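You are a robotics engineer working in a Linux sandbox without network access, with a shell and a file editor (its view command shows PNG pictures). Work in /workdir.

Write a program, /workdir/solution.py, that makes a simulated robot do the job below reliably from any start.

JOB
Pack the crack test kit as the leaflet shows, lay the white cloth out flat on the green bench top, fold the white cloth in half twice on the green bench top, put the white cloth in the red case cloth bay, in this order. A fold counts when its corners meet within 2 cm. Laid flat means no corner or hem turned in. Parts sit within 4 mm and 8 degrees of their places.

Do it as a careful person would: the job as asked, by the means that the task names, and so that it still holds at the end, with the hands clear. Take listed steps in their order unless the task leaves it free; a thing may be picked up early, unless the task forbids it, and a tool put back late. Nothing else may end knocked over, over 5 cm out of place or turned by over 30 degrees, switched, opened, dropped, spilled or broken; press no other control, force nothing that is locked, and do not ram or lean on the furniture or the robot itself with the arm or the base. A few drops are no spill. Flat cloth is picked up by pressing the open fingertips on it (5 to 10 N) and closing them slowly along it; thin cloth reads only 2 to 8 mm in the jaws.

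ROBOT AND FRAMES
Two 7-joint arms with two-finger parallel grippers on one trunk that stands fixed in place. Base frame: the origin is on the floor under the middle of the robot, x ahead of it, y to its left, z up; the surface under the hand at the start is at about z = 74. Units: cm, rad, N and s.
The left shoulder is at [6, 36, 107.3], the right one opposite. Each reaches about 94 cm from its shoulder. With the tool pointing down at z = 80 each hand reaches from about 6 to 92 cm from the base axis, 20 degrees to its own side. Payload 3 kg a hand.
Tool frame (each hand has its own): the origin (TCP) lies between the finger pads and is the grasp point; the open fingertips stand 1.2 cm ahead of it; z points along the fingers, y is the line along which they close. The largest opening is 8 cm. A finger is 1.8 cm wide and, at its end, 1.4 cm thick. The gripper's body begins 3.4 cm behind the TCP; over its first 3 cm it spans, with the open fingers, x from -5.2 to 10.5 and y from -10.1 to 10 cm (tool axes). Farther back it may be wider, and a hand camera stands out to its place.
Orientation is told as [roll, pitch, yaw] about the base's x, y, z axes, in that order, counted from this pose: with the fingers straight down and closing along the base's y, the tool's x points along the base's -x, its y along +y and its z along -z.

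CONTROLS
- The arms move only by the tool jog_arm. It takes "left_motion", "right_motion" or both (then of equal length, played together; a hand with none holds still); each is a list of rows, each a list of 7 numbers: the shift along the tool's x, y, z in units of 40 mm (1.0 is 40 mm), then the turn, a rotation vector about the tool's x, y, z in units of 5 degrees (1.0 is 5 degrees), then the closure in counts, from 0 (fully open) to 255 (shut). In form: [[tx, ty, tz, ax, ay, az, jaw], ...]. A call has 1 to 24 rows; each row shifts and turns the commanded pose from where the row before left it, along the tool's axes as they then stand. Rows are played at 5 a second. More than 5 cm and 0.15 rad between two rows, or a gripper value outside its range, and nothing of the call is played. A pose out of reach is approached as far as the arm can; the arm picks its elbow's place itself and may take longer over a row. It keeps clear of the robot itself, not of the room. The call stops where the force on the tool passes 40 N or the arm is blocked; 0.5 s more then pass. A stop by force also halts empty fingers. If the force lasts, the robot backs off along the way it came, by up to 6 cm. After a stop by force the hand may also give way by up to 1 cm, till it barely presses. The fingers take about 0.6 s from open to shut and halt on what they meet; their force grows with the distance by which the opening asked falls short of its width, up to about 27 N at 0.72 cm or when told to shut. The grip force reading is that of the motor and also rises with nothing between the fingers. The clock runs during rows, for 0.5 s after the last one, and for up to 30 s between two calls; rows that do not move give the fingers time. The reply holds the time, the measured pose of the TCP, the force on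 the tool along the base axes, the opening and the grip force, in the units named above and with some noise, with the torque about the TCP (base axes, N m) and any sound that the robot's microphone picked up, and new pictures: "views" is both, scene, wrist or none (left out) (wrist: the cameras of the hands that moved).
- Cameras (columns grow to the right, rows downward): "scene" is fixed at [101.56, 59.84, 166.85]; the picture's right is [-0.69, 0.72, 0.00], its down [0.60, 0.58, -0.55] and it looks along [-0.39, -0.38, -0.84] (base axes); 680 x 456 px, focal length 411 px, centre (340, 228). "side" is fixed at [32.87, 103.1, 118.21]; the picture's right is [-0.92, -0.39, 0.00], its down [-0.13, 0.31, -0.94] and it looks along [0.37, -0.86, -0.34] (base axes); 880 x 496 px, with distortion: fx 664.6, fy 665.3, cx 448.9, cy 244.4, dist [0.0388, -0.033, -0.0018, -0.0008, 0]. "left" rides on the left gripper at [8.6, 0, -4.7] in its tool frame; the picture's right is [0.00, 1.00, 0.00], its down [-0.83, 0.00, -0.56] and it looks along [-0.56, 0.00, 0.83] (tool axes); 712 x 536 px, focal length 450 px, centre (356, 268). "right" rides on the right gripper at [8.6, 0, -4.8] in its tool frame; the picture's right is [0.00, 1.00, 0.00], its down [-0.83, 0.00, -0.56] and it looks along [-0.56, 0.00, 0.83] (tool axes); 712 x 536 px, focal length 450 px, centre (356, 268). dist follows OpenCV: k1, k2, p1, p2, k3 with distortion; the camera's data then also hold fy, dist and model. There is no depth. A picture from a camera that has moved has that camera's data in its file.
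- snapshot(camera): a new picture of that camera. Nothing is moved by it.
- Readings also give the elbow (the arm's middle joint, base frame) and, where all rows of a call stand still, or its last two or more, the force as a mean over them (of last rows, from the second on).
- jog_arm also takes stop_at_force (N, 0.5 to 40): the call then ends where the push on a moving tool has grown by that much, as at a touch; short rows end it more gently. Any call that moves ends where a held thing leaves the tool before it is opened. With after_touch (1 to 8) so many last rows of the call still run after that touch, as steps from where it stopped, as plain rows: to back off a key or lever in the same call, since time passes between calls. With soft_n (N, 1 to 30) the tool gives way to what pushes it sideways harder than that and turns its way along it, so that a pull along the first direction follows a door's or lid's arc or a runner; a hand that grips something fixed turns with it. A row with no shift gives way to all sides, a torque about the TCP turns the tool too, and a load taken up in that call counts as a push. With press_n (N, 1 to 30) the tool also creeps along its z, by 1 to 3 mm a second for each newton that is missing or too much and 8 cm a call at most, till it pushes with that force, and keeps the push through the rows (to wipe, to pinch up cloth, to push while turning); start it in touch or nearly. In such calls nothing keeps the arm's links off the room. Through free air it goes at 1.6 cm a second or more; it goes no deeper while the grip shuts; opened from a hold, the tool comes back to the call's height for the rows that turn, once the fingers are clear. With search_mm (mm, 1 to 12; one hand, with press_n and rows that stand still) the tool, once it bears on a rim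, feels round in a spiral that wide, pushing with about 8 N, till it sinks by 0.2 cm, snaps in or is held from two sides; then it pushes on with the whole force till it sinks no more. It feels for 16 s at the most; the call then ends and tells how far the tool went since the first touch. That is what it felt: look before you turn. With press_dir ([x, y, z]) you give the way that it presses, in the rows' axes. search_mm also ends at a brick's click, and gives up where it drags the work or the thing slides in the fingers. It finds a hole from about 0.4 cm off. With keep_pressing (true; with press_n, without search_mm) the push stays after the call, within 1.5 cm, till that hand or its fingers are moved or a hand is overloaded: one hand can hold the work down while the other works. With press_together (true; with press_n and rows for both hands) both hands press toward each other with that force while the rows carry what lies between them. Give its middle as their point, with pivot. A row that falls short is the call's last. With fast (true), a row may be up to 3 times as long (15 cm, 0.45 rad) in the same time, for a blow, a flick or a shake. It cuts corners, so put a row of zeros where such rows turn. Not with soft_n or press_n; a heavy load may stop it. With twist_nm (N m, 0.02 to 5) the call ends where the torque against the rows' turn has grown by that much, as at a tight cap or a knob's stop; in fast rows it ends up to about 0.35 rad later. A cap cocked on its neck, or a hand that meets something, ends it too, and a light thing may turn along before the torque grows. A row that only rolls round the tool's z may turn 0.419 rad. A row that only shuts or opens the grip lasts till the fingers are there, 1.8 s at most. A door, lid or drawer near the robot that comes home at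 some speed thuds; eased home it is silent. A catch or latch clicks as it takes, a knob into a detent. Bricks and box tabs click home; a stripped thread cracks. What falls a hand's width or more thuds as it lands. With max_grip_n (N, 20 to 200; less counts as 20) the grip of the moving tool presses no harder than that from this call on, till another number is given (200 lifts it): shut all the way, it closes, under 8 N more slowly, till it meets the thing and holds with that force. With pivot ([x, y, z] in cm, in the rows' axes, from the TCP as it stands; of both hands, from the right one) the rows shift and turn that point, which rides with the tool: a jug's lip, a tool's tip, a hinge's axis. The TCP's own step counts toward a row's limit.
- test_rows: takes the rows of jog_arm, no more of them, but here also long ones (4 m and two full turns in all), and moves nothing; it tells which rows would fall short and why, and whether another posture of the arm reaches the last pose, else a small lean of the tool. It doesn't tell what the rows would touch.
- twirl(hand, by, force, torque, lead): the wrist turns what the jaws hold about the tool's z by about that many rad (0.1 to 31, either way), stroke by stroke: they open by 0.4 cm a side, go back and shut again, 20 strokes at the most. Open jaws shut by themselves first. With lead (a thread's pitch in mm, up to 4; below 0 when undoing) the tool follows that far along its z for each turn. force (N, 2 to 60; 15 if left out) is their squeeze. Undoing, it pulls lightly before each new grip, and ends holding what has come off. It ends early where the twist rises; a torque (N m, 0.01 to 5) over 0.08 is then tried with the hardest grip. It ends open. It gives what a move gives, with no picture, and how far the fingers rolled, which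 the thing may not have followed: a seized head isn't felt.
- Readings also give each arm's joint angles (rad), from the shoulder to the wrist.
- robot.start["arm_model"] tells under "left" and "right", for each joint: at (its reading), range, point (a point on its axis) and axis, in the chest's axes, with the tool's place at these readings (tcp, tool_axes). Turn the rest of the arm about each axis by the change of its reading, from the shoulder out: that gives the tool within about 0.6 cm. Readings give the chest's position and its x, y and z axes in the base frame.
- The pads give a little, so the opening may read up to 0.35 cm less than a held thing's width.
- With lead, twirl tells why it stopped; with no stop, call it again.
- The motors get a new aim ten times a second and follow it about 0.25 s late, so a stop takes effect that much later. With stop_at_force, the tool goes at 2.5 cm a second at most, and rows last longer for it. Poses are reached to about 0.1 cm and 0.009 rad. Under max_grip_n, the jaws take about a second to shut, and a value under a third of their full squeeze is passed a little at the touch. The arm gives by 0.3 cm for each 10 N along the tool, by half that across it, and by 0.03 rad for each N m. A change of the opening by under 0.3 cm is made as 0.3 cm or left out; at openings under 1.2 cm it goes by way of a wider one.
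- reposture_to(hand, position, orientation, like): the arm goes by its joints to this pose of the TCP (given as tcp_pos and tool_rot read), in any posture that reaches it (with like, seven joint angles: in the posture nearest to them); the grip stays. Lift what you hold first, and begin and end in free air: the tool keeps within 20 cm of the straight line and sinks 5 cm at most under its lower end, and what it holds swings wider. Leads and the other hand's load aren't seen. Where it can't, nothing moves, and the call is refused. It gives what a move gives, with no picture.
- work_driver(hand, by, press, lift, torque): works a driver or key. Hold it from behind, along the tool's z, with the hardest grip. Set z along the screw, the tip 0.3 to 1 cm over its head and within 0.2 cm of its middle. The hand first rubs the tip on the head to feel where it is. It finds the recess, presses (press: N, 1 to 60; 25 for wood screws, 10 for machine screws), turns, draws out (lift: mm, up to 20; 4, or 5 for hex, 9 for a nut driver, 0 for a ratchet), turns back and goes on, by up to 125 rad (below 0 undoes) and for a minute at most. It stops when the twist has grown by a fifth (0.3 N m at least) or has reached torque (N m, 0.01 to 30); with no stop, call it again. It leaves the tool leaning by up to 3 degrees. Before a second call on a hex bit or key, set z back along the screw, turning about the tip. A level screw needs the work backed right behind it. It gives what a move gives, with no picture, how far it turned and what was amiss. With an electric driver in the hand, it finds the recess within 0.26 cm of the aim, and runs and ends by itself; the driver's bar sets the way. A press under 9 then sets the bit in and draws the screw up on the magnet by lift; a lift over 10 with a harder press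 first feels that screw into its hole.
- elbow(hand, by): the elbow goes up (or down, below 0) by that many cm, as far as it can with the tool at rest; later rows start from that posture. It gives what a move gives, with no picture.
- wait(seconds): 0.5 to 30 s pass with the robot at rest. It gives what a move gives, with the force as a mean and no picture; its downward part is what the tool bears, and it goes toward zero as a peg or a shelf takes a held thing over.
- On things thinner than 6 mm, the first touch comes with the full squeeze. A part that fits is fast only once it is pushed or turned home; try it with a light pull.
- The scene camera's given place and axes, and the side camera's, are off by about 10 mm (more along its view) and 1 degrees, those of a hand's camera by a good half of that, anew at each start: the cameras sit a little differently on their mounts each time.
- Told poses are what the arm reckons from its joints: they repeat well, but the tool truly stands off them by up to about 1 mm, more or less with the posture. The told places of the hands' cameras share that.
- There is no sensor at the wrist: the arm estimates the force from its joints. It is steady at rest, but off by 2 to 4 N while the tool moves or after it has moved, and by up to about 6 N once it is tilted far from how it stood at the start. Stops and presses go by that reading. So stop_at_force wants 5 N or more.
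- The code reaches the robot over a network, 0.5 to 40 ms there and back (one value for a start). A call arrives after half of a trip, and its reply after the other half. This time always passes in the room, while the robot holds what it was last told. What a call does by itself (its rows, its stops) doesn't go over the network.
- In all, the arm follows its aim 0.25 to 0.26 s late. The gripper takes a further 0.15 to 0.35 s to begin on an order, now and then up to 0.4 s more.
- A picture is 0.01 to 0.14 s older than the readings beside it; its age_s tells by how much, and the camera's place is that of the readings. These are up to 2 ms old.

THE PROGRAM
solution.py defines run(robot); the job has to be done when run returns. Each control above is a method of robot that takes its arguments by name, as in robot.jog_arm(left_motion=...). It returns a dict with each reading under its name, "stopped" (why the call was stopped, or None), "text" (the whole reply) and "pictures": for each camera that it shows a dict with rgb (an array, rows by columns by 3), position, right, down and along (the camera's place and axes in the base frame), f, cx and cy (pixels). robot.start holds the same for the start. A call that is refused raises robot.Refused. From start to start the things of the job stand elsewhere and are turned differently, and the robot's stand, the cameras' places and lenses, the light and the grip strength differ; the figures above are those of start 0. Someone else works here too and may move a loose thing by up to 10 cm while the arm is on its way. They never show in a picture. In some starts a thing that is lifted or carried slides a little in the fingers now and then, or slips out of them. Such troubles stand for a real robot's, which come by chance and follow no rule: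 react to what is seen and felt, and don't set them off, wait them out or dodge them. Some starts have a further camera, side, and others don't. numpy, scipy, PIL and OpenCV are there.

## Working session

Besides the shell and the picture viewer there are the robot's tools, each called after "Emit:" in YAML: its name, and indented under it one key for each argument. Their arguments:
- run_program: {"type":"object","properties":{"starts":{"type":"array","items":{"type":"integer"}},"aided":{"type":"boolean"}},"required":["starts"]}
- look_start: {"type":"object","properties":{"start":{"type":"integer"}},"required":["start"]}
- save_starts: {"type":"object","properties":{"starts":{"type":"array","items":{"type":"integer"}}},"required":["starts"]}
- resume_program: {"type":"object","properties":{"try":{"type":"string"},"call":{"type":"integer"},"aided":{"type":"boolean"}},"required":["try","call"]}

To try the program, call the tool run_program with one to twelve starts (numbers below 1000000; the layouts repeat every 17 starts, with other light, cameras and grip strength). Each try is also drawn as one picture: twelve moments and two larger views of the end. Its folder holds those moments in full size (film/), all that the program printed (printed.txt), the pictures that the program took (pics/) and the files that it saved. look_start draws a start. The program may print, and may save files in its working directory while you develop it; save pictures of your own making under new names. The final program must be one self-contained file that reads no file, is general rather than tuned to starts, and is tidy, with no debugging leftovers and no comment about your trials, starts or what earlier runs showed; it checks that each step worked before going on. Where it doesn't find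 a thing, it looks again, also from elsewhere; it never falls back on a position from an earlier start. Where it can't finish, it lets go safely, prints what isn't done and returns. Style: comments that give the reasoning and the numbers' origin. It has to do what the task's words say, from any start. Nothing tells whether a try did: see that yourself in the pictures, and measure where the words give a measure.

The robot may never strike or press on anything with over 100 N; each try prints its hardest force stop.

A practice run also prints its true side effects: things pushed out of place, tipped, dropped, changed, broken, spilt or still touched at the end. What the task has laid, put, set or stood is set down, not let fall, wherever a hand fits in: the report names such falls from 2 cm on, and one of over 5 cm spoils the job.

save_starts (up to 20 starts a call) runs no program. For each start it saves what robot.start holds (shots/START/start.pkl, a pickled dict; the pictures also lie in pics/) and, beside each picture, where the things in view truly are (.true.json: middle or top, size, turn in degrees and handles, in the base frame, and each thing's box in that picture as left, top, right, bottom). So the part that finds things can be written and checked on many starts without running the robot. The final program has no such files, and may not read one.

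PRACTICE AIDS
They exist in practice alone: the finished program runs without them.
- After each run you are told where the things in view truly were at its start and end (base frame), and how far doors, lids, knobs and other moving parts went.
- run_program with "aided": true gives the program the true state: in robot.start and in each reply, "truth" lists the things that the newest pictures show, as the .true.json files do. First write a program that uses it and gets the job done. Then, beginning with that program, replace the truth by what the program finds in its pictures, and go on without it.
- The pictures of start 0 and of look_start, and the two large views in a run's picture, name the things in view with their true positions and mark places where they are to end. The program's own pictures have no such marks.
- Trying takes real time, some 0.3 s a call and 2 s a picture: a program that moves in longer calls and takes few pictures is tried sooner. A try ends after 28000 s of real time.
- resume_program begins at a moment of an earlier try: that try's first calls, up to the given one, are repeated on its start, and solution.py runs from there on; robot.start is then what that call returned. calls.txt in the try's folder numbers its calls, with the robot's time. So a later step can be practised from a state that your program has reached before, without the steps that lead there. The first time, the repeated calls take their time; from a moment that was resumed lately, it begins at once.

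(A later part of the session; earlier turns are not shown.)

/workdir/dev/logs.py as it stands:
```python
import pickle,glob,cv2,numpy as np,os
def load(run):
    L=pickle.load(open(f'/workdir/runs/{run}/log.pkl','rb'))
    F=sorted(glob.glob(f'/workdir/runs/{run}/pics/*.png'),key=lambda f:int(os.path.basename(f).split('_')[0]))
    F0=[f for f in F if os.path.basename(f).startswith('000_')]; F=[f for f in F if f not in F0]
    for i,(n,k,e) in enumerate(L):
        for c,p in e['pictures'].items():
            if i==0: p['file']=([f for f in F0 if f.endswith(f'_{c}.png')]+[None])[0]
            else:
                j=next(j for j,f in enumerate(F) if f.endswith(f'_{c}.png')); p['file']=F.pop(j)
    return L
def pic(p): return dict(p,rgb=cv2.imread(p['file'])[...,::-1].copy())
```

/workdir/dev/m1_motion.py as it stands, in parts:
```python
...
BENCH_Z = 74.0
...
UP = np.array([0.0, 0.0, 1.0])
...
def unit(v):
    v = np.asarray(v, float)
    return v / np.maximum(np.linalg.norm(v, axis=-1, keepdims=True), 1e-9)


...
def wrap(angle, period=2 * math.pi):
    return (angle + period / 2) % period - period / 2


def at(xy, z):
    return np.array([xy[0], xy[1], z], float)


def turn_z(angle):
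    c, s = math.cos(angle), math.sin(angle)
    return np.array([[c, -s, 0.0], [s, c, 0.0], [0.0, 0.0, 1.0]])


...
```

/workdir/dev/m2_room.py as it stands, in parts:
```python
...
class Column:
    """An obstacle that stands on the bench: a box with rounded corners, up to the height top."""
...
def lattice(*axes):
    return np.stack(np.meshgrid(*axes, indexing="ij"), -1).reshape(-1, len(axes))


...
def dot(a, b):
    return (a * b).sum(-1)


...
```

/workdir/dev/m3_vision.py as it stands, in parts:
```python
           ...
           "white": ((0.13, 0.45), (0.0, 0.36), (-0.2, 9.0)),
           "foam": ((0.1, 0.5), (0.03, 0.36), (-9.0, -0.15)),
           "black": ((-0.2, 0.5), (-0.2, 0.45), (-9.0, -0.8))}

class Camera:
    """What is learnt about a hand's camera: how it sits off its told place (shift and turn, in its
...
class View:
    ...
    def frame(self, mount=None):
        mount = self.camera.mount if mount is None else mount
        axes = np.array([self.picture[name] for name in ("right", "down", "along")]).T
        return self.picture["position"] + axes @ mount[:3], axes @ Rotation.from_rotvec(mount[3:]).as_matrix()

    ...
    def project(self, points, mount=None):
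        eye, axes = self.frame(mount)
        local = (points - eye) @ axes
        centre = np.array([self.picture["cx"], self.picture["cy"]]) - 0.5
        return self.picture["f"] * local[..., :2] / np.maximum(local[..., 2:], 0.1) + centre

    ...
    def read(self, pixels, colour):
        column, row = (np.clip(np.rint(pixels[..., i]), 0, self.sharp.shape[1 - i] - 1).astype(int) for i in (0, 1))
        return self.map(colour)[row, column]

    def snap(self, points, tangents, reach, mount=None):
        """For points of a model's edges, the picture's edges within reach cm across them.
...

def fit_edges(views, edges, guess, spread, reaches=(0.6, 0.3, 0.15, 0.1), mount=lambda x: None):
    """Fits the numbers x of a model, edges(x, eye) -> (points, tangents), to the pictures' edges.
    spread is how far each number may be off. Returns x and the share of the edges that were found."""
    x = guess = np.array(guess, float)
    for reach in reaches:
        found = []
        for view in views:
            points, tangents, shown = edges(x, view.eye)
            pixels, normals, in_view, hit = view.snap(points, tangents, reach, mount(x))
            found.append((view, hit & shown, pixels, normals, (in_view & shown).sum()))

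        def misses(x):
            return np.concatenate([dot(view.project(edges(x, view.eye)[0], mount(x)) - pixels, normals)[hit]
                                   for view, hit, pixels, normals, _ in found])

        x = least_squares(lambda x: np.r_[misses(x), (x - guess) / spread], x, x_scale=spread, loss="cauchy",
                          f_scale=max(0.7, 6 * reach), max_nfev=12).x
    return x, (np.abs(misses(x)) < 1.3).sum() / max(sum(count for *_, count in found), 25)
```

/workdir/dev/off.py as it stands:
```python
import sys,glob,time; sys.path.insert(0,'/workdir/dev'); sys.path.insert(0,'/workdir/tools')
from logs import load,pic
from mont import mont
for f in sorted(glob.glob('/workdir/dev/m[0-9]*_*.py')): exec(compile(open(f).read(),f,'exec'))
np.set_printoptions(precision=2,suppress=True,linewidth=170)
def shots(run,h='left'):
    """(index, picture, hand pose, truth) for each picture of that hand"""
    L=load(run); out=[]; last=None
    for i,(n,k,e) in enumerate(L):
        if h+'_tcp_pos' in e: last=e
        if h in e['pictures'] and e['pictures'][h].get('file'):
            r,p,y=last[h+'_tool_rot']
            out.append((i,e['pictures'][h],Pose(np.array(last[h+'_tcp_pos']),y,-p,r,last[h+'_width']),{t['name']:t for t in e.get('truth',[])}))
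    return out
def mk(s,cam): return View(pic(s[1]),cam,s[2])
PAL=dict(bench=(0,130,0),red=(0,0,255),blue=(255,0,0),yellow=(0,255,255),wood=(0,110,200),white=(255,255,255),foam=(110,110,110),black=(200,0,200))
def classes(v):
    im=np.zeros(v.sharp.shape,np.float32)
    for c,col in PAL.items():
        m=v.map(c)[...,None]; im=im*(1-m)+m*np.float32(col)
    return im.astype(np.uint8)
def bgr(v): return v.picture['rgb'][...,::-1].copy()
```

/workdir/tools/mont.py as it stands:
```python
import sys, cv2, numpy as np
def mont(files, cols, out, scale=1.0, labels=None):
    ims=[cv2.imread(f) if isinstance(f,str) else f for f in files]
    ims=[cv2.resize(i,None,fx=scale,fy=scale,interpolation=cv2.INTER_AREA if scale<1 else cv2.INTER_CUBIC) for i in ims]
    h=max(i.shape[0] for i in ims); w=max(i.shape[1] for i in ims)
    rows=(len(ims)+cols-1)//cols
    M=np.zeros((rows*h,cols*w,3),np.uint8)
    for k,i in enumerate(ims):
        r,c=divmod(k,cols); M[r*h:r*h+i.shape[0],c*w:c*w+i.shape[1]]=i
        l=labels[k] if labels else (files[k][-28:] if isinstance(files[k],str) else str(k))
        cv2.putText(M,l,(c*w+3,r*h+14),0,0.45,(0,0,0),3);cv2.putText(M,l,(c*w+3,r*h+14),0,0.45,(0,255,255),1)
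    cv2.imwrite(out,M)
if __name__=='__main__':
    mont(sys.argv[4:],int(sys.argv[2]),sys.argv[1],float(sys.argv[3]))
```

View /workdir/view/a.png

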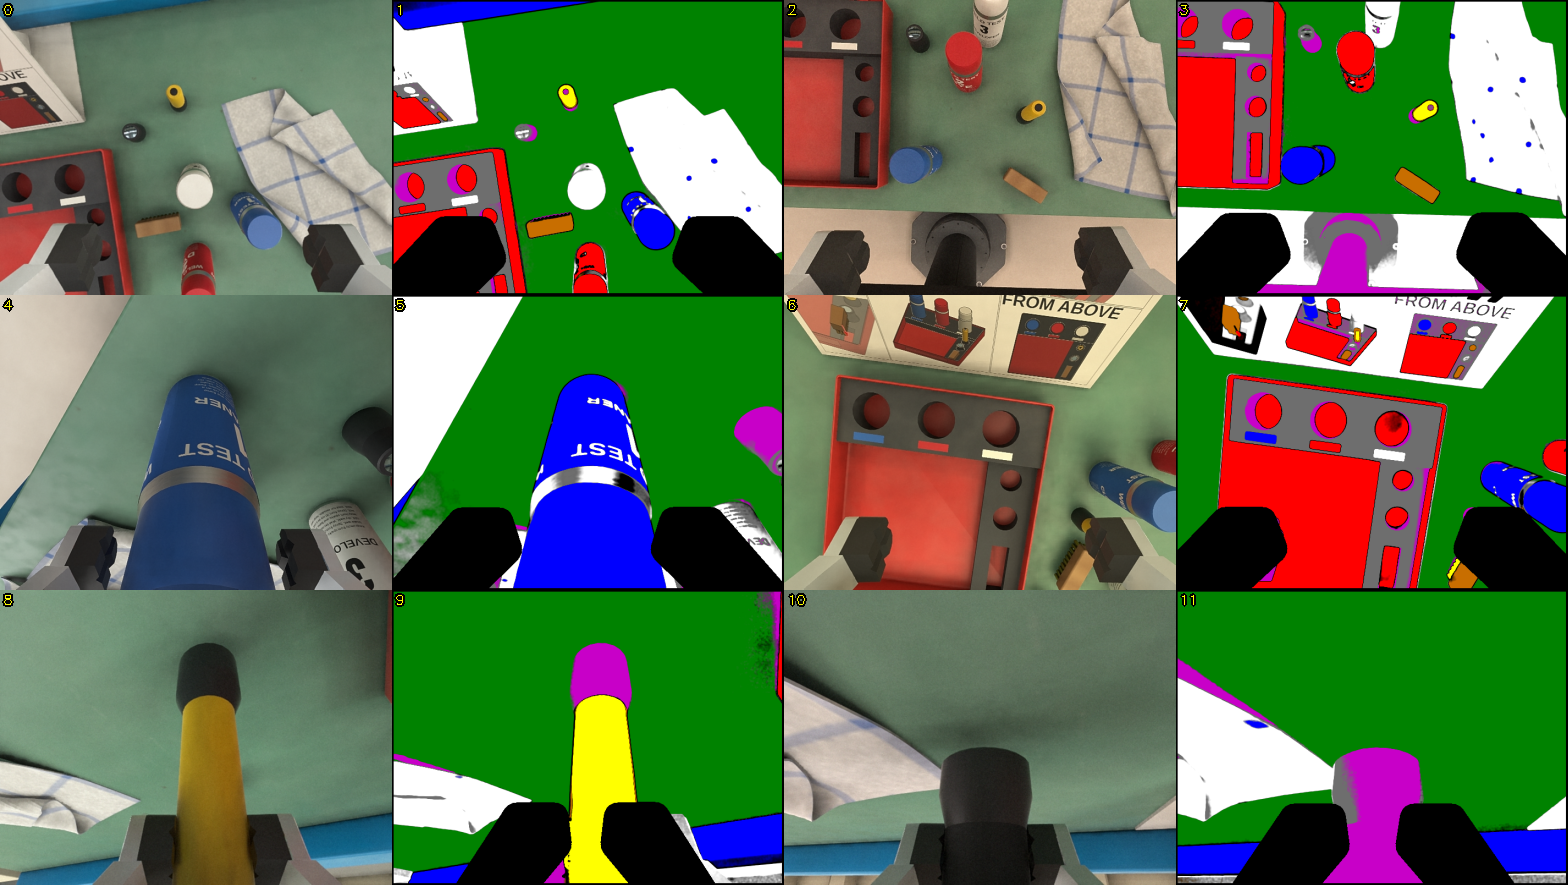

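```bash
cd /workdir; python - <<'E'
s=open('dev/m3_vision.py').read()
s=s.replace('''           "foam": ((0.1, 0.5), (0.03, 0.36), (-9.0, -0.15)),
           "black": ((-0.2, 0.5), (-0.2, 0.45), (-9.0, -0.8))}''','''           "dark": ((0.05, 0.5), (-0.05, 0.45), (-9.0, -0.2))}''')
i=s.index('def fit_edges')
s=s[:i]+'''def behind(parts, points, eye):
    """Which points the parts hide from the eye."""
    hidden = np.zeros(len(points), bool)
    for part in parts:
        rays, to_balls = unit(points - eye), part.balls - eye
        depth = rays @ to_balls.T
        near = dot(to_balls, to_balls) - depth ** 2 < (part.kind.radius + 0.3) ** 2
        hidden |= (near & (depth < np.linalg.norm(points - eye, axis=1)[:, None] + 1)).any(1)
    return hidden


def agreement(views, spots):
    """For many candidate places at once, how far groups of spots have their colours, over all views.
    spots(eye) gives [(colour, points), ...] with the points as candidates x spots x 3."""
    hits = seen = 0
    for view in views:
        groups = [(colour, view.project(points)) for colour, points in spots(view.eye)]
        hits = hits + np.array([view.read(pixels, colour).mean(-1) for colour, pixels in groups])
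        seen = seen + np.array([view.read(pixels, "free").mean(-1) for _, pixels in groups])
    return hits / np.maximum(seen, 0.5)


def fit_edges(views, edges, spread, reaches, screens=(), mount=lambda x: None):
    """Fits the corrections x of a model, edges(x, eye) -> (points, tangents, shown), to the pictures.
    spread is how far each may be off (0 fixes it), reaches how far edges are sought in each round.
    Returns x and the share of the model's edges in view that lie on an edge of the picture."""
    spread = np.array(spread, float)
    x = np.zeros(len(spread))
    for reach in reaches:
        found = []
        for view in views:
            points, tangents, shown = edges(x * spread, view.eye)
            shown = shown & ~behind(screens, points, view.eye)
            pixels, normals, in_view, hit = view.snap(points, tangents, reach, mount(x * spread))
            found.append((view, view.eye, hit & shown, pixels, normals, (in_view & shown).sum()))

        def misses(x):
            return np.concatenate([dot(view.project(edges(x * spread, eye)[0], mount(x * spread)) - pixels, normals)[hit]
                                   for view, eye, hit, pixels, normals, _ in found])

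        x = least_squares(lambda x: np.r_[misses(x), x], x, loss="cauchy", f_scale=max(0.7, 6 * reach), max_nfev=8).x
    return x * spread, (np.abs(misses(x)) < 1.5).sum() / max(sum(count for *_, count in found), 20)
'''
open('dev/m3_vision.py','w').write(s)
s=open('dev/off.py').read()
s=s.replace("foam=(110,110,110),black=(200,0,200)","dark=(110,110,110)")
s+='''
def draw(im,v,P,shown=None,col=(0,255,255),mount=None):
    uv=v.project(P,mount)
    for i,q in enumerate(uv):
        if (shown is None or shown[i]) and abs(q).max()<3000: cv2.circle(im,(int(q[0]*16),int(q[1]*16)),16,col,-1,cv2.LINE_AA,4)
    return im
NAMES={'blue can':'blue cleaner can','red can':'red dye can','white can':'white developer can','torch':'inspection torch','magnifier':'stand magnifier','brush':'brass block brush'}
'''
open('dev/off.py','w').write(s)
E
cat > dev/m4_things.py <<'E'


# ---------------------------------------------------------------- the kit

@dataclass(frozen=True)
class Kind:
    """A part as it stands. Sections are (from height, to height, radius, colour), the main one first;
    the brush is a block whose half width stands in for the radius. grip is the TCP's height on it."""
    name: str
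    sections: tuple
    grip: float
    half_length: float = 0.0

    @property
    def height(self):
        return max(section[1] for section in self.sections)

    @property
    def radius(self):
        return max(section[2] for section in self.sections)

    @property
    def width(self):
        """Between the fingers, which hold the top section."""
        return 2 * max(self.sections, key=lambda section: section[1])[2]


# In the leaflet's order. The sizes here and in Case were measured in the hand cameras' pictures.
KINDS = [Kind(colour + " can", ((0.0, 11.0, 2.6, colour), (12.0, 15.0, 2.43, colour)), 12.6) for colour in ("blue", "red", "white")]
KINDS += [Kind("torch", ((3.2, 11.0, 1.2, "yellow"), (0.0, 2.4, 1.6, "dark")), 8.7),
          Kind("magnifier", ((2.4, 4.6, 1.45, "dark"), (0.0, 1.3, 1.83, "dark")), 3.4),
          Kind("brush", ((2.0, 4.0, 1.3, "wood"),), 3.3, half_length=4.0)]


def circle(radius, z, angles):
    c, s = np.cos(angles), np.sin(angles)
    return np.c_[radius * c, radius * s, z + 0 * c], np.c_[-s, c, 0 * c]


def rectangle(half_x, half_y, z, count=12):
    corners = np.array([[1, 1, 1], [-1, 1, 1], [-1, -1, 1], [1, -1, 1]]) * [half_x, half_y, z]
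    sides = np.roll(corners, -1, 0) - corners
    points = corners[:, None] + np.linspace(0.12, 0.88, count)[:, None] * sides[:, None]
    return points.reshape(-1, 3), np.repeat(unit(sides), count, 0)


def round_edges(kind, eye):
    """The edges of a turned part in its own frame: the end that faces the eye, and of each section
    the two side outlines and the near halves of its rims."""
    bearing, distance = math.atan2(eye[1], eye[0]), math.hypot(eye[0], eye[1])
    top = max(kind.sections, key=lambda section: section[1])
    curves = [(*circle(top[2], top[1], np.linspace(0, 2 * math.pi, 36, endpoint=False)), eye[2] > top[1])]
    for low, high, radius, _ in kind.sections:
        side, beside = math.acos(min(radius / max(distance, 0.1), 1)), distance > radius + 0.3
        for z in (low, high):
            curves.append((*circle(radius, z, bearing + side * np.linspace(-0.9, 0.9, 13)), beside))
        heights = np.linspace(low + 0.15, high - 0.15, 5 + int(1.5 * (high - low)))
        for angle in (bearing - side, bearing + side):
            curves.append((circle(radius, heights, angle + 0 * heights)[0], np.tile(UP, (len(heights), 1)), beside))
    return curves


def block_edges(kind, eye):
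    """The edges of the brush's block that border on a face turned to the eye."""
    low, high, half_width, _ = kind.sections[0]
    middle, half = UP * (low + high) / 2, np.array([kind.half_length, half_width, (high - low) / 2])
    curves = []
    for along in range(3):
        for signs in lattice([-1, 1], [-1, 1]):
            corner = np.insert(signs, along, 0)
            steps = np.linspace(-0.85, 0.85, 4 + int(3 * half[along]))[:, None] * np.eye(3)[along]
            curves.append((middle + (corner + steps) * half, np.tile(np.eye(3)[along], (len(steps), 1)),
                           (corner * (eye - middle) > half + 0.2).any()))
    return curves


@dataclass(frozen=True)
class Part:
    """A part somewhere: the middle of its foot, and its own axes (z from the foot to the top)."""
    kind: Kind
    foot: np.ndarray
    axes: np.ndarray

    @property
    def yaw(self):
        return math.atan2(self.axes[1, 0], self.axes[0, 0])

    @property
    def upright(self):
        return self.axes[2, 2] > 0.9

    @property
    def balls(self):
        """Centres of balls of the part's radius that fill it."""
        kind = self.kind
        ends = max(kind.half_length - 1, 0)
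        local = lattice(np.linspace(-ends, ends, 1 + int(2 * ends)), [0], np.linspace(1, kind.height - 1, int(kind.height)))
        return self.foot + local @ self.axes.T

    @property
    def column(self):
        kind = self.kind
        if self.upright:
            half = (kind.half_length, kind.radius) if kind.half_length else (0.0, 0.0)
            return Column(self.foot[:2], self.foot[2] + kind.height, half, 0.0 if kind.half_length else kind.radius, self.yaw)
        middle, size, angle = cv2.minAreaRect(self.balls[:, :2].astype(np.float32))
        return Column(np.array(middle), self.balls[:, 2].max() + kind.radius, tuple(np.array(size) / 2), kind.radius, math.radians(angle))

    def corrected(self, x):
        return replace(self, foot=self.foot + x[:3], axes=Rotation.from_rotvec(x[3:]).as_matrix() @ self.axes)

    def edges(self, eye):
        curves = (block_edges if self.kind.half_length else round_edges)(self.kind, (eye - self.foot) @ self.axes)
        points, tangents = (np.vstack([curve[i] for curve in curves]) @ self.axes.T for i in (0, 1))
        return self.foot + points, tangents, np.concatenate([np.full(len(curve[0]), curve[2]) for curve in curves])

    def fitted(self, views, spread=(0.5, 0.5, 0, 0, 0, 0.15), screens=(), reaches=(0.5, 0.25, 0.1)):
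        """The part where the pictures show it, and their support. By default it stays on its footing."""
        x, support = fit_edges(views, lambda x, eye: self.corrected(x).edges(eye), spread, reaches, screens)
        return self.corrected(x), support


def part_spots(kind, feet, axes, eye):
    """Spots on a part, by section, and spots 0.7 cm outside its outline, for many placings of it."""
    if kind.half_length:
        local = [("wood", lattice([-3.4, -1.2, 1.2, 3.4], [-0.8, 0.8], [2.5, 3.6])),
                 ("bench", np.vstack([lattice([-5.0, 5.0], [-0.6, 0.6], [3.0]), lattice([-3.0, 0.0, 3.0], [-2.4, 2.4], [3.0])]))]
    else:
        # A turned part is taken in axes whose x points away from the eye.
        along, sight = axes[..., 2], feet - eye
        away = unit(sight - dot(sight, along)[:, None] * along) * np.where(dot(sight, along) < 0, 1, -1)[:, None]
        axes = np.stack([away, np.cross(along, away), along], -1)
        local = [(colour, lattice([0], [-0.6 * radius, 0, 0.6 * radius], np.linspace(low + 0.4, high - 0.3, 4)))
                 for low, high, radius, colour in kind.sections]
        outside = [lattice([0], [-radius - 0.7, radius + 0.7], [low, high]) for low, high, radius, _ in kind.sections]
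        outside += [circle(kind.width / 2 + 0.7, kind.height + 0.3, np.array([-0.7, 0, 0.7]))[0],
                    circle(-kind.radius - 0.7, -0.3, np.array([-0.7, 0, 0.7]))[0]]
        local.append(("bench", np.vstack(outside)))
    return [(colour, feet[:, None] + points @ axes.transpose(0, 2, 1)) for colour, points in local]


def search_part(kind, views, places, attitudes, others):
    """The best supported placing of a part with its main section over one of the places (points on
    the surface that bears it). attitudes are (axes, height of that section's middle)."""
    low, high, _, colour = kind.sections[0]
    feet, all_axes = [], []
    for height in {height for _, height in attitudes}:
        middles = places + UP * height
        middles = middles[agreement(views, lambda eye: [(colour, middles[:, None])])[0] > 0.3]
        for other in others:
            middles = middles[other.column.distance(middles * [1, 1, 0]) > 1.0]
        for axes in [axes for axes, its_height in attitudes if its_height == height]:
            feet.append(middles - axes[:, 2] * (low + high) / 2)
            all_axes.append(np.broadcast_to(axes, (len(middles), 3, 3)))
    feet, all_axes = np.concatenate(feet), np.concatenate(all_axes)
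    scores = np.zeros(len(feet))
    for first in range(0, len(feet), 20000):
        some = slice(first, first + 20000)
        *inside, outside = agreement(views, lambda eye: part_spots(kind, feet[some], all_axes[some], eye))
        scores[some] = np.mean(inside, axis=0) * (0.25 + 0.75 * outside)
    found = [(None, 0.0)]
    while len(found) < 4 and scores.max(initial=0) > 0.3:
        best = scores.argmax()
        part, support = Part(kind, feet[best], all_axes[best]).fitted(views, screens=others)
        found.append((part, math.sqrt(support * scores[best])))
        scores[np.linalg.norm(feet - feet[best], axis=1) < 1.5] = 0
    return max(found, key=lambda option: option[1])


def standing(kind):
    low, high, *_ = kind.sections[0]
    return [(turn_z(yaw), (low + high) / 2) for yaw in np.arange(0, math.pi, 0.17 if kind.half_length else 4)]


@dataclass(frozen=True)
class Case:
    """The case, with the can pockets along its far wall and the small pockets along its right wall."""
    middle: np.ndarray
    yaw: float

    FLOOR, CAN_FOAM, LOW_FOAM, WALL = 74.4, 78.0, 76.4, 78.8
    CAN_POCKETS = [(11.87, -8.6), (11.87, 0.9), (11.87, 10.4)]
    TAGS = [(8.03, y) for _, y in CAN_POCKETS]
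    SMALL_POCKETS = {"torch": (4.07, -11.42), "magnifier": (-2.13, -11.42), "brush": (-10.92, -11.42)}
    BAY, BAY_HALF = (-4.5, 3.85), (11.7, 11.35)

    def xy(self, local):
        return self.middle + np.asarray(local) @ turn_z(self.yaw)[:2, :2].T

    def corrected(self, x):
        return Case(self.middle + x[:2], self.yaw + x[2])

    @property
    def columns(self):
        boxes = [((side * 16.35, 0), self.WALL, (0.15, 15.5)) for side in (-1, 1)]
        boxes += [((0, side * 15.35), self.WALL, (16.5, 0.15)) for side in (-1, 1)]
        boxes += [((11.8, 0), self.CAN_FOAM, (4.6, 15.3)), ((-4.6, -11.4), self.LOW_FOAM, (11.7, 3.9))]
        return [Column(self.xy(middle), top, half, 0.0, self.yaw) for middle, top, half in boxes]

    @property
    def footprint(self):
        return Column(self.middle, self.WALL, (16.5, 15.5), 0.0, self.yaw)

    def edges(self):
        return at(self.middle, 0) + CASE_EDGES[0] @ turn_z(self.yaw).T, CASE_EDGES[1] @ turn_z(self.yaw).T, True

    def fitted(self, views, screens=(), reaches=(0.4, 0.2, 0.1)):
        x, support = fit_edges(views, lambda x, eye: self.corrected(x).edges(), (0.3, 0.3, 0.01), reaches, screens)
        return self.corrected(x), support


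def case_edges():
    """The rims of the pockets and the borders of the tags, in the case's frame."""
    around = np.linspace(0, 2 * math.pi, 40, endpoint=False)
    shapes = [circle(2.7, Case.CAN_FOAM, around)] * 3 + [rectangle(0.575, 2.225, Case.CAN_FOAM, 8)] * 3
    shapes += [circle(1.7, Case.LOW_FOAM, around), circle(1.95, Case.LOW_FOAM, around), rectangle(4.1, 1.4, Case.LOW_FOAM)]
    middles = Case.CAN_POCKETS + Case.TAGS + list(Case.SMALL_POCKETS.values())
    return (np.vstack([points + at(middle, 0) for (points, _), middle in zip(shapes, middles)]),
            np.vstack([tangents for _, tangents in shapes]))


CASE_EDGES = case_edges()


def search_flat(views, groups, middles, yaws):
    """The best place and turn of a thing, given by groups of coloured spots in its own frame.
    The score is the least of the groups' agreements, with their mean to break ties."""
    best = []
    for yaw in yaws:
        shares = agreement(views, lambda eye: [(colour, np.c_[middles, 0 * middles[:, 0]][:, None] + points @ turn_z(yaw).T)
                                               for colour, points in groups])
        scores = (shares.min(0) + shares.mean(0)) / 2
        best.append((middles[scores.argmax()], yaw, scores.max()))
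    return max(best, key=lambda option: option[2])


def search_case(views):
    """By the red bay, the foam on two sides of it, the red top of the wall and the bench around it."""
    groups = [("red", lattice([-13, -5, 5.5], [-5, 4, 12], [Case.FLOOR])),
              ("dark", np.vstack([lattice([8.5, 15], [-13.5, -3.8, 5.7, 14], [Case.CAN_FOAM]),
                                  lattice([-14, -6, 1], [-14.2, -8.5], [Case.LOW_FOAM])])),
              ("bench", rectangle(18.3, 17.3, 76.5, 5)[0])]
    middle, yaw, _ = search_flat(views, groups, lattice(np.arange(30, 90, 1.5), np.arange(-10, 70, 1.5)), np.arange(-0.6, 0.61, 0.1))
    groups.append(("red", rectangle(16.35, 15.35, Case.WALL, 8)[0]))
    near = middle + lattice(np.arange(-2, 2.1, 0.2), np.arange(-2, 2.1, 0.2))
    middle, yaw, score = search_flat(views, groups, near, yaw + np.arange(-0.1, 0.11, 0.02))
    return Case(middle, yaw), score


def calibrate(views, case, case_spread):
    """Fits the camera's mount, and the case's place as far as case_spread lets it. Views from several
    headings tell the two apart. A mount is off by about 0.4 cm and 0.01 rad."""
    camera = views[0].camera
    x, support = fit_edges(views, lambda x, eye: case.corrected(x).edges(), [*case_spread] + [0.4] * 3 + [0.01] * 3,
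                           (1.2, 0.8, 0.5, 0.3, 0.15, 0.1), mount=lambda x: camera.mount + x[3:])
    if support > 0.5:
        camera.mount = camera.mount + x[3:]
    return case.corrected(x), support


def search_leaflet(views, case):
    """The leaflet's board (42 cm wide, 26.5 high, leaning back 13.5 cm) as a stair of obstacles.
    It is found by the white margin along its foot and its right side, from the corner between them."""
    foot, slope = lattice([0.0], np.linspace(0.7, 30, 10), [BENCH_Z]), np.array([13.5, 0, 26.5])
    side = at((0, 0), BENCH_Z) + np.linspace(0.03, 0.4, 6)[:, None] * slope
    groups = [("white", foot + 0.02 * slope), ("bench", foot - [0.6, 0, 0]), ("white", side + [0, 0.5, 0]), ("bench", side - [0, 0.7, 0])]
    corners = case.middle + lattice(np.arange(8, 35, 0.4), np.arange(-38, 5, 0.4))
    corner, yaw, score = search_flat(views, groups, corners, np.arange(-0.24, 0.25, 0.03))
    steps = [Column(corner + turn_z(yaw)[:2, :2] @ [9.65 + 1.35 * i, 21], BENCH_Z + 5.3 * (i + 1), (9.65 - 1.35 * i, 21), 0.0, yaw)
             for i in range(5)]
    return steps, score


def search_near_edge(views, case):
    """The x at which the green begins, on the robot's side of the case."""
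    xs, ys = np.arange(10, case.middle[0] - 16, 0.1), case.middle[1] + np.arange(-70, 25, 2.0)
    line = lattice(xs, ys, [BENCH_Z]).reshape(len(xs), -1, 3)
    on, off = agreement(views, lambda eye: [("bench", line + [0.25, 0, 0]), ("bench", line - [0.25, 0, 0])])
    return xs[np.argmax(ndimage.uniform_filter1d(on - off, 5))], (on - off).max()
E
cat > dev/o1.py <<'E'
exec(open('/workdir/dev/off.py').read())
import pickle
out={}
for s in [int(a) for a in sys.argv[1:]] or [17,18,20,21,22,24,25,26,27,28,30,31]:
    S=shots(f'012_start{s}'); cam=Camera(); t0=time.time()
    V=[mk(x,cam) for x in S[1:9]]; T={}
    for x in S[:9]: T.update(x[3])
    case,sc=search_case(V[:1]); t1=time.time()
    c2,sup=calibrate(V[:5],case,(1,1,.05)); t2=time.time()
    leaf,ls=search_leaflet(V[1:],c2); t3=time.time(); xn,es=search_near_edge(V,c2)
    tc=np.round((np.array(T['red case']['centre'][:2])-[.5,0])/5)*5+[.5,0]
    print(s,'case',case.middle-tc,'%.2f %.2f'%(case.yaw,sc),'->',c2.middle-tc,'%.3f sup %.2f'%(c2.yaw,sup),cam.mount[:3],np.degrees(cam.mount[3:]),'leaf',leaf[0].middle-T['test kit leaflet']['centre'][:2],'%.2f %.2f'%(wrap(leaf[0].yaw-math.radians(T['test kit leaflet']['yaw']+90)),ls),'xn %.2f %.2f'%(xn-tc[0],es),'t %.1f %.1f %.1f'%(t1-t0,t2-t1,t3-t2))
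    places=lattice(np.arange(xn+1,xn+60,.4),c2.middle[1]+np.arange(-70,28,.4),[BENCH_Z]); places=places[c2.footprint.distance(places)>1]
    others=[]; txt='   '
    for k in KINDS:
        t0=time.time(); p,q=search_part(k,V[5:],places,standing(k),others)
        if p is None: txt+=' NONE'; continue
        others.append(p); t=T[NAMES[k.name]]
        txt+=' %s %.2f (%.1fs)'%(p.foot[:2]-t['centre'][:2],q,time.time()-t0)+(' %.3f'%wrap(p.yaw-math.radians(t['yaw']+90),math.pi) if k.half_length else '')
    print(txt); out[s]=(cam.mount,c2.middle,c2.yaw)
pickle.dump(out,open('/workdir/dev/cal012.pkl','wb'))
E
python dev/o1.py
```

```text
17 case [-0.1  0.4] -0.00 1.00 -> [0.27 0.15] 0.001 sup 1.00 [-0.16  0.41  0.19] [ 0.02 -0.15 -0.22] leaf [ 0.18 -0.37] 0.03 0.80 xn -21.20 0.98 t 1.3 0.6 5.9
    [0.19 0.28] 0.61 (2.1s) [0.11 0.07] 0.89 (2.5s) [ 0.27 -0.05] 0.89 (1.7s) [-0.18  0.  ] 0.65 (1.5s) [-0.28 -0.29] 0.56 (1.6s) [0.15 0.12] 0.87 (1.9s) -0.028
18 case [-0.2 -0.3] 0.02 1.00 -> [0.11 0.23] 0.004 sup 1.00 [0.33 0.35 0.44] [0.07 0.27 0.47] leaf [ 0.02 -0.19] 0.03 0.80 xn -21.40 0.98 t 1.0 0.5 4.2
    [0.02 0.01] 0.79 (1.6s) [0.09 0.1 ] 0.84 (1.6s) [0.02 0.1 ] 0.89 (1.5s) [0.07 0.08] 0.67 (0.7s) [-0.16 -0.16] 0.68 (1.7s) [0.13 0.11] 0.96 (2.3s) -0.018
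20 case [0.4 0.4] -0.02 0.84 -> [0.28 0.1 ] 0.002 sup 1.00 [0.06 0.08 0.01] [ 0.32 -0.56 -0.85] leaf [ 0.63 -0.5 ] 0.00 0.80 xn -21.10 0.96 t 0.7 0.3 4.0
    [ 0.16 -0.  ] 0.91 (1.3s) [0.15 0.03] 0.83 (1.2s) [ 0.31 -0.07] 0.89 (1.2s) [-0.17 -0.02] 0.57 (1.1s) [ 0.21 -0.11] 0.73 (1.4s) [ 0.22 -0.  ] 0.93 (2.1s) 0.012
21 case [ 1.8 -0.4] -0.00 0.71 -> [ 0.61 -0.1 ] 0.021 sup 0.40 [0. 0. 0.] [0. 0. 0.] leaf [ 1.7  -1.42] -0.01 0.69 xn -22.40 0.42 t 0.7 0.5 4.0
    [-0.38 -0.47] 0.81 (1.3s) [-0.32 -0.58] 0.57 (1.2s) [ 0.3  -0.42] 0.72 (1.3s) [ 0.5  -0.37] 0.45 (0.7s) [-0.16 -0.12] 0.66 (1.1s) [ 0.07 -0.66] 0.60 (1.8s) -0.079
22 case [-0.6  0.6] -0.00 0.74 -> [0.04 0.08] 0.001 sup 1.00 [-0.46  0.27 -0.23] [-0.29  0.12 -0.06] leaf [-0.04 -0.44] 0.01 0.82 xn -21.40 0.98 t 0.7 0.3 3.8
    [-0.15 -0.  ] 0.89 (1.3s) [-0.04 -0.05] 0.85 (2.1s) [-0.07 -0.02] 0.94 (1.6s) [-0.11  0.03] 0.61 (0.7s) [ 0.   -0.65] 0.63 (1.7s) [-0.05 -0.02] 0.88 (2.0s) -0.020
24 case [0.  0.8] -0.00 0.86 -> [0.25 0.08] 0.003 sup 1.00 [-0.38  0.69  1.02] [ 0.25 -0.57  0.53] leaf [0.7  0.38] 0.02 0.65 xn -21.20 0.93 t 0.7 0.4 4.1
    [0.02 0.05] 0.81 (1.7s) [0.04 0.05] 0.80 (1.9s) [ 0.09 -0.2 ] 0.75 (1.2s) [-0.13  0.07] 0.54 (0.6s) [ 1.52 -0.07] 0.49 (1.0s) [ 0.01 -0.09] 0.80 (1.7s) 0.011
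25 case [0.4 0.2] -0.00 1.00 -> [0.18 0.08] -0.009 sup 0.95 [-0.29  0.09 -0.08] [0.63 0.12 0.39] leaf [ 0.46 -0.92] -0.01 0.94 xn -21.40 0.70 t 0.8 0.5 4.2
    [0.02 0.22] 0.79 (1.4s) [0.16 0.16] 0.78 (1.4s) [-0.04  0.01] 0.86 (1.8s) [-0.28  0.02] 0.46 (1.1s) [-0.3   0.21] 0.69 (1.2s) [-0.08  0.16] 0.91 (1.8s) -0.009
26 case [ 1.3 -0.8] -0.04 0.88 -> [ 0.55 -0.13] 0.014 sup 0.36 [0. 0. 0.] [0. 0. 0.] leaf [ 0.12 -0.39] 0.01 0.67 xn -22.90 0.36 t 0.6 0.4 5.2
    [-0.48  0.74] 0.65 (1.9s) [ 0.68 -0.63] 0.49 (2.0s) [-0.47  0.47] 0.69 (1.3s) [-0.36 -0.88] 0.48 (1.5s) [-0.1   0.54] 0.64 (1.1s) [-0.97  0.93] 0.63 (2.2s) 0.048
27 case [-0.8  0.2] -0.00 0.99 -> [0.19 0.07] -0.005 sup 1.00 [-0.48  0.62  1.  ] [-0.36  0.09  0.02] leaf [ 0.24 -0.63] 0.00 0.80 xn -21.30 0.85 t 0.9 0.7 5.8
    [-0.07 -0.04] 0.87 (1.8s) [0.51 0.19] 0.64 (2.1s) [ 0.2  -0.22] 0.82 (2.1s) [0.12 0.05] 0.59 (0.9s) [0.14 0.22] 0.63 (2.0s) [-0.25  0.29] 0.86 (3.0s) -0.007
28 case [ 0.3 -0.4] -0.00 0.87 -> [0.17 0.04] -0.001 sup 1.00 [ 0.31  0.04 -0.41] [ 0.12 -0.08  0.6 ] leaf [ 0.35 -0.56] 0.00 0.88 xn -21.40 0.98 t 1.0 0.5 6.0
    [-0.  0.] 0.80 (2.7s) [-0.11  0.09] 0.71 (2.1s) [-0.09 -0.05] 0.88 (2.3s) [0.59 0.26] 0.53 (1.0s) [0.74 0.14] 0.72 (2.0s) [ 0.02 -0.03] 0.77 (3.5s) -0.004
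30 case [-0.8  0.2] -0.00 1.00 -> [ 0.19 -0.06] -0.004 sup 1.00 [-0.64  0.6   0.43] [-0.27  0.15  0.11] leaf [ 0.41 -0.38] 0.01 0.77 xn -21.40 0.85 t 1.1 0.9 6.5
    [ 0.04 -0.07] 0.81 (2.0s) [ 0.01 -0.13] 0.83 (2.3s) [-0.38 -0.77] 0.73 (2.2s) [-0.47 -0.46] 0.58 (1.6s) [-0.65  0.13] 0.67 (2.0s) [-0.08 -0.22] 0.97 (3.0s) -0.013
31 case [-0.5  0.2] -0.00 1.00 -> [0.1  0.09] 0.001 sup 1.00 [-0.49 -0.24  0.56] [-0.7   0.43  0.15] leaf [ 0.15 -0.41] 0.02 0.81 xn -21.30 0.92 t 1.1 0.6 6.1
    [-0.04 -0.07] 0.88 (2.7s) [-0.18 -0.13] 0.67 (2.4s) [ 0.05 -0.11] 0.93 (2.6s) [ 0.02 -0.13] 0.63 (0.9s) [ 0.83 -0.27] 0.67 (1.8s) [ 0.08 -0.1 ] 0.86 (3.4s) -0.011
```

```bash
cd /workdir; cat > dev/o2.py <<'E'
exec(open('/workdir/dev/off.py').read())
import pickle
C=pickle.load(open('/workdir/dev/cal012.pkl','rb')); ims=[]
for s in (24,28,30):
    S=shots(f'012_start{s}'); cam=Camera(); cam.mount=C[s][0]
    V=[mk(x,cam) for x in S[6:9]]; T={}
    for x in S[:9]: T.update(x[3])
    for k in KINDS[3:5]:
        p=Part(k,at(T[NAMES[k.name]]['centre'],74),np.eye(3))
        for v in V:
            P,_,sh=p.edges(v.eye); uv=v.project(P); c=(uv.min(0)+uv.max(0))/2
            M=np.array([[3,0,130-3*c[0]],[0,3,130-3*c[1]]]); im=cv2.warpAffine(bgr(v),M,(260,260),flags=cv2.INTER_CUBIC)
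            im=(255*(im/255.)**.7).astype('u1')
            for q in ((uv-c)*3+130)[sh]: cv2.circle(im,(int(q[0]),int(q[1])),1,(0,0,255),-1)
            ims.append(im)
mont(ims,6,'/workdir/view/a.png',1)
E
python dev/o2.py
```

```text
(no output)
```

View /workdir/view/a.png

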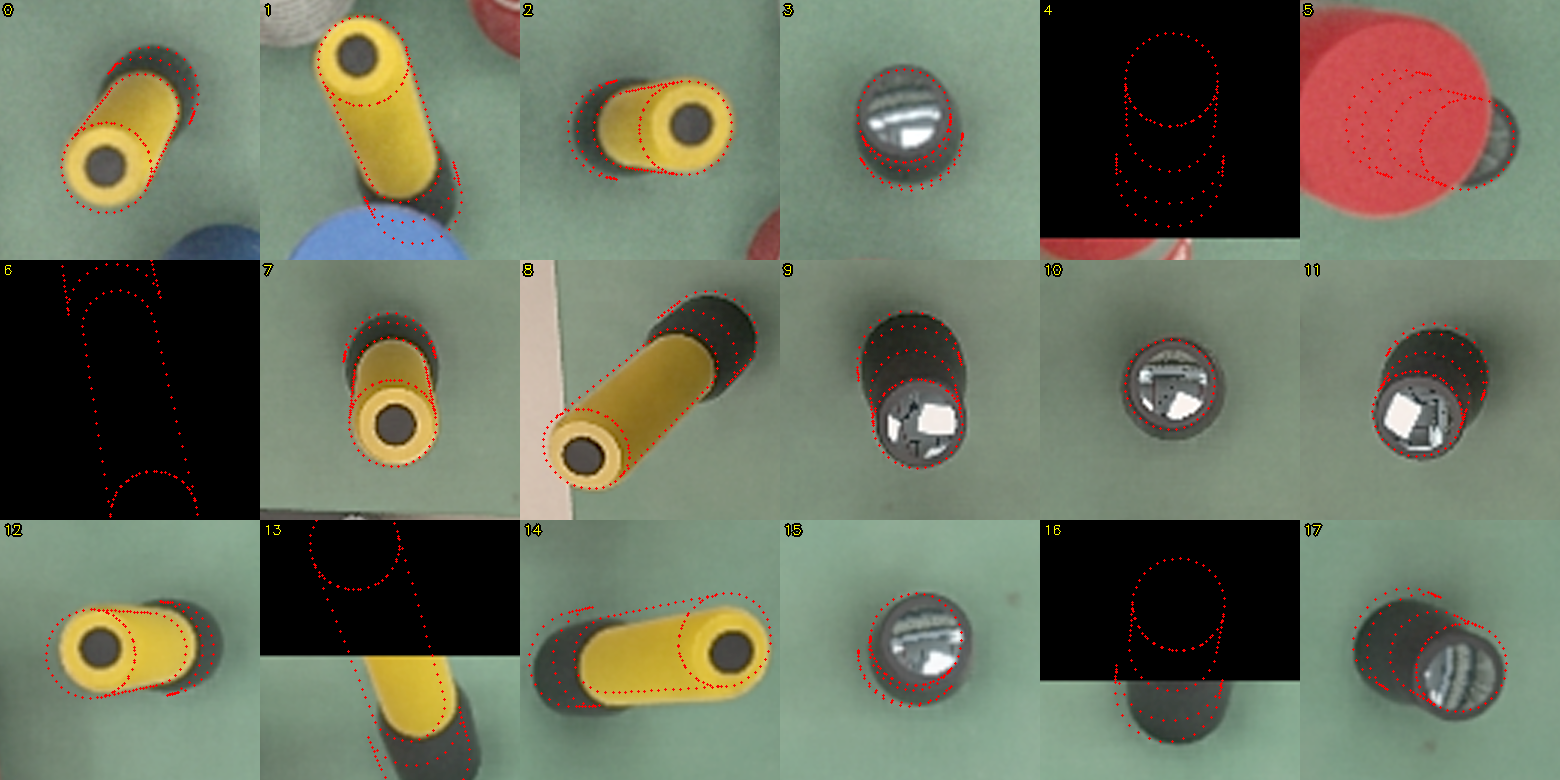

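```bash
cd /workdir; python - <<'E'
exec(open('/workdir/dev/off.py').read())
for s in (30,27,17):
    S=shots(f'012_start{s}')
    for i,p,q,T in S[:10]:
        C=np.array([p['right'],p['down'],p['along']]).T
        print(s,i,p.get('age_s'),p['f'],q.axes.T@(np.array(p['position'])-q.p),np.degrees(Rotation.from_matrix((q.axes@np.array([[0,1,0],[-.831,0,-.556],[-.556,0,.831]]).T).T@C).as_rotvec()),[ (n[:5],t['centre']) for n,t in T.items() if n in('red case','inspection torch')])
E
```

```text
30 0 0.026 450.5 [ 8.54 -0.07 -4.75] [-0.42  0.05  0.1 ] [('inspe', [65.8, -2.4, 79.6]), ('red c', [50.5, 20.0, 76.4])]
30 2 0.022 450.5 [ 8.55 -0.04 -4.75] [-0.44  0.04  0.  ] [('inspe', [65.8, -2.4, 79.6]), ('red c', [50.5, 20.0, 76.4])]
30 4 0.034 450.5 [ 8.65 -0.1  -4.72] [-0.52 -0.01  0.01] [('inspe', [65.8, -2.4, 79.6]), ('red c', [50.5, 20.0, 76.4])]
30 6 0.038 450.5 [ 8.56 -0.05 -4.78] [-0.38  0.04 -0.01] [('inspe', [65.8, -2.4, 79.6]), ('red c', [50.5, 20.0, 76.4])]
30 8 0.029 450.5 [ 8.57  0.08 -4.79] [-0.37 -0.04  0.06] [('inspe', [65.8, -2.4, 79.6]), ('red c', [50.5, 20.0, 76.4])]
30 10 0.019 450.5 [ 8.65  0.08 -4.71] [-0.46 -0.05  0.03] [('inspe', [65.8, -2.4, 79.6]), ('red c', [50.5, 20.0, 76.4])]
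30 12 0.031 450.5 [ 8.7   0.06 -4.68] [-0.49  0.02  0.05] [('inspe', [65.8, -2.4, 79.6])]
30 14 0.022 450.5 [ 8.69  0.04 -4.73] [-0.43 -0.03 -0.02] [('inspe', [65.8, -2.4, 79.6])]
30 16 0.033 450.5 [ 8.55  0.05 -4.78] [-0.41 -0.02  0.13] [('inspe', [65.8, -2.4, 79.6])]
30 17 0.05 450.5 [ 8.56  0.06 -4.78] [-0.4  -0.01  0.18] [('inspe', [65.8, -2.4, 79.6])]
27 0 0.049 450.5 [ 8.61 -0.11 -4.77] [-0.51  0.08 -0.06] [('inspe', [45.9, 5.9, 79.6]), ('red c', [50.5, 25.0, 76.4])]
27 2 0.052 450.5 [ 8.63 -0.1  -4.76] [-0.44  0.07 -0.11] [('inspe', [45.9, 5.9, 79.6]), ('red c', [50.5, 25.0, 76.4])]
27 4 0.033 450.5 [ 8.68 -0.03 -4.7 ] [-0.45 -0.02 -0.05] [('inspe', [45.9, 5.9, 79.6]), ('red c', [50.5, 25.0, 76.4])]
27 6 0.025 450.5 [ 8.6  -0.1  -4.78] [-0.44  0.07 -0.07] [('inspe', [45.9, 5.9, 79.6]), ('red c', [50.5, 25.0, 76.4])]
27 8 0.027 450.5 [ 8.53 -0.01 -4.8 ] [-0.38  0.03 -0.05] [('inspe', [45.9, 5.9, 79.6]), ('red c', [50.5, 25.0, 76.4])]
27 10 0.043 450.5 [ 8.56  0.12 -4.78] [-0.31 -0.02 -0.05] [('inspe', [45.9, 5.9, 79.6]), ('red c', [50.5, 25.0, 76.4])]
27 12 0.053 450.5 [ 8.59  0.12 -4.78] [-0.32 -0.04 -0.1 ] [('inspe', [45.9, 5.9, 79.6])]
27 14 0.052 450.5 [ 8.54  0.09 -4.78] [-0.3  -0.06  0.01] [('inspe', [45.9, 5.9, 79.6])]
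27 16 0.022 450.5 [ 8.5  -0.02 -4.8 ] [-0.41  0.07 -0.05] [('inspe', [45.9, 5.9, 79.6])]
27 17 0.029 450.5 [ 8.49 -0.   -4.81] [-0.39  0.06 -0.02] [('inspe', [45.9, 5.9, 79.6])]
17 0 0.107 450.5 [ 8.49  0.05 -4.76] [-0.51 -0.02  0.04] [('inspe', [83.4, 5.4, 79.6]), ('red c', [60.5, 35.0, 76.4])]
17 2 0.079 450.5 [ 8.52  0.09 -4.81] [-0.45 -0.03  0.01] [('inspe', [83.4, 5.4, 79.6]), ('red c', [60.5, 35.0, 76.4])]
17 4 0.101 450.5 [ 8.54 -0.08 -4.82] [-0.43 -0.14  0.01] [('inspe', [83.4, 5.4, 79.6]), ('red c', [60.5, 35.0, 76.4])]
17 6 0.106 450.5 [ 8.57  0.06 -4.84] [-0.57  0.04  0.06] [('inspe', [83.4, 5.4, 79.6]), ('red c', [60.5, 35.0, 76.4])]
17 8 0.088 450.5 [ 8.65  0.06 -4.73] [-0.47  0.09  0.01] [('inspe', [83.4, 5.4, 79.6]), ('red c', [60.5, 35.0, 76.4])]
17 10 0.093 450.5 [ 8.69 -0.07 -4.72] [-0.37 -0.02 -0.03] [('inspe', [83.4, 5.4, 79.6]), ('red c', [60.5, 35.0, 76.4])]
17 12 0.109 450.5 [ 8.65 -0.06 -4.71] [-0.33  0.01  0.05] [('inspe', [83.4, 5.4, 79.6])]
17 14 0.082 450.5 [ 8.66 -0.01 -4.71] [-0.4  -0.04  0.06] [('inspe', [83.4, 5.4, 79.6])]
17 16 0.097 450.5 [ 8.62  0.09 -4.74] [-0.41  0.07  0.01] [('inspe', [83.4, 5.4, 79.6])]
17 17 0.1 450.5 [ 8.58  0.12 -4.73] [-0.35  0.04  0.08] [('inspe', [83.4, 5.4, 79.6])]
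```

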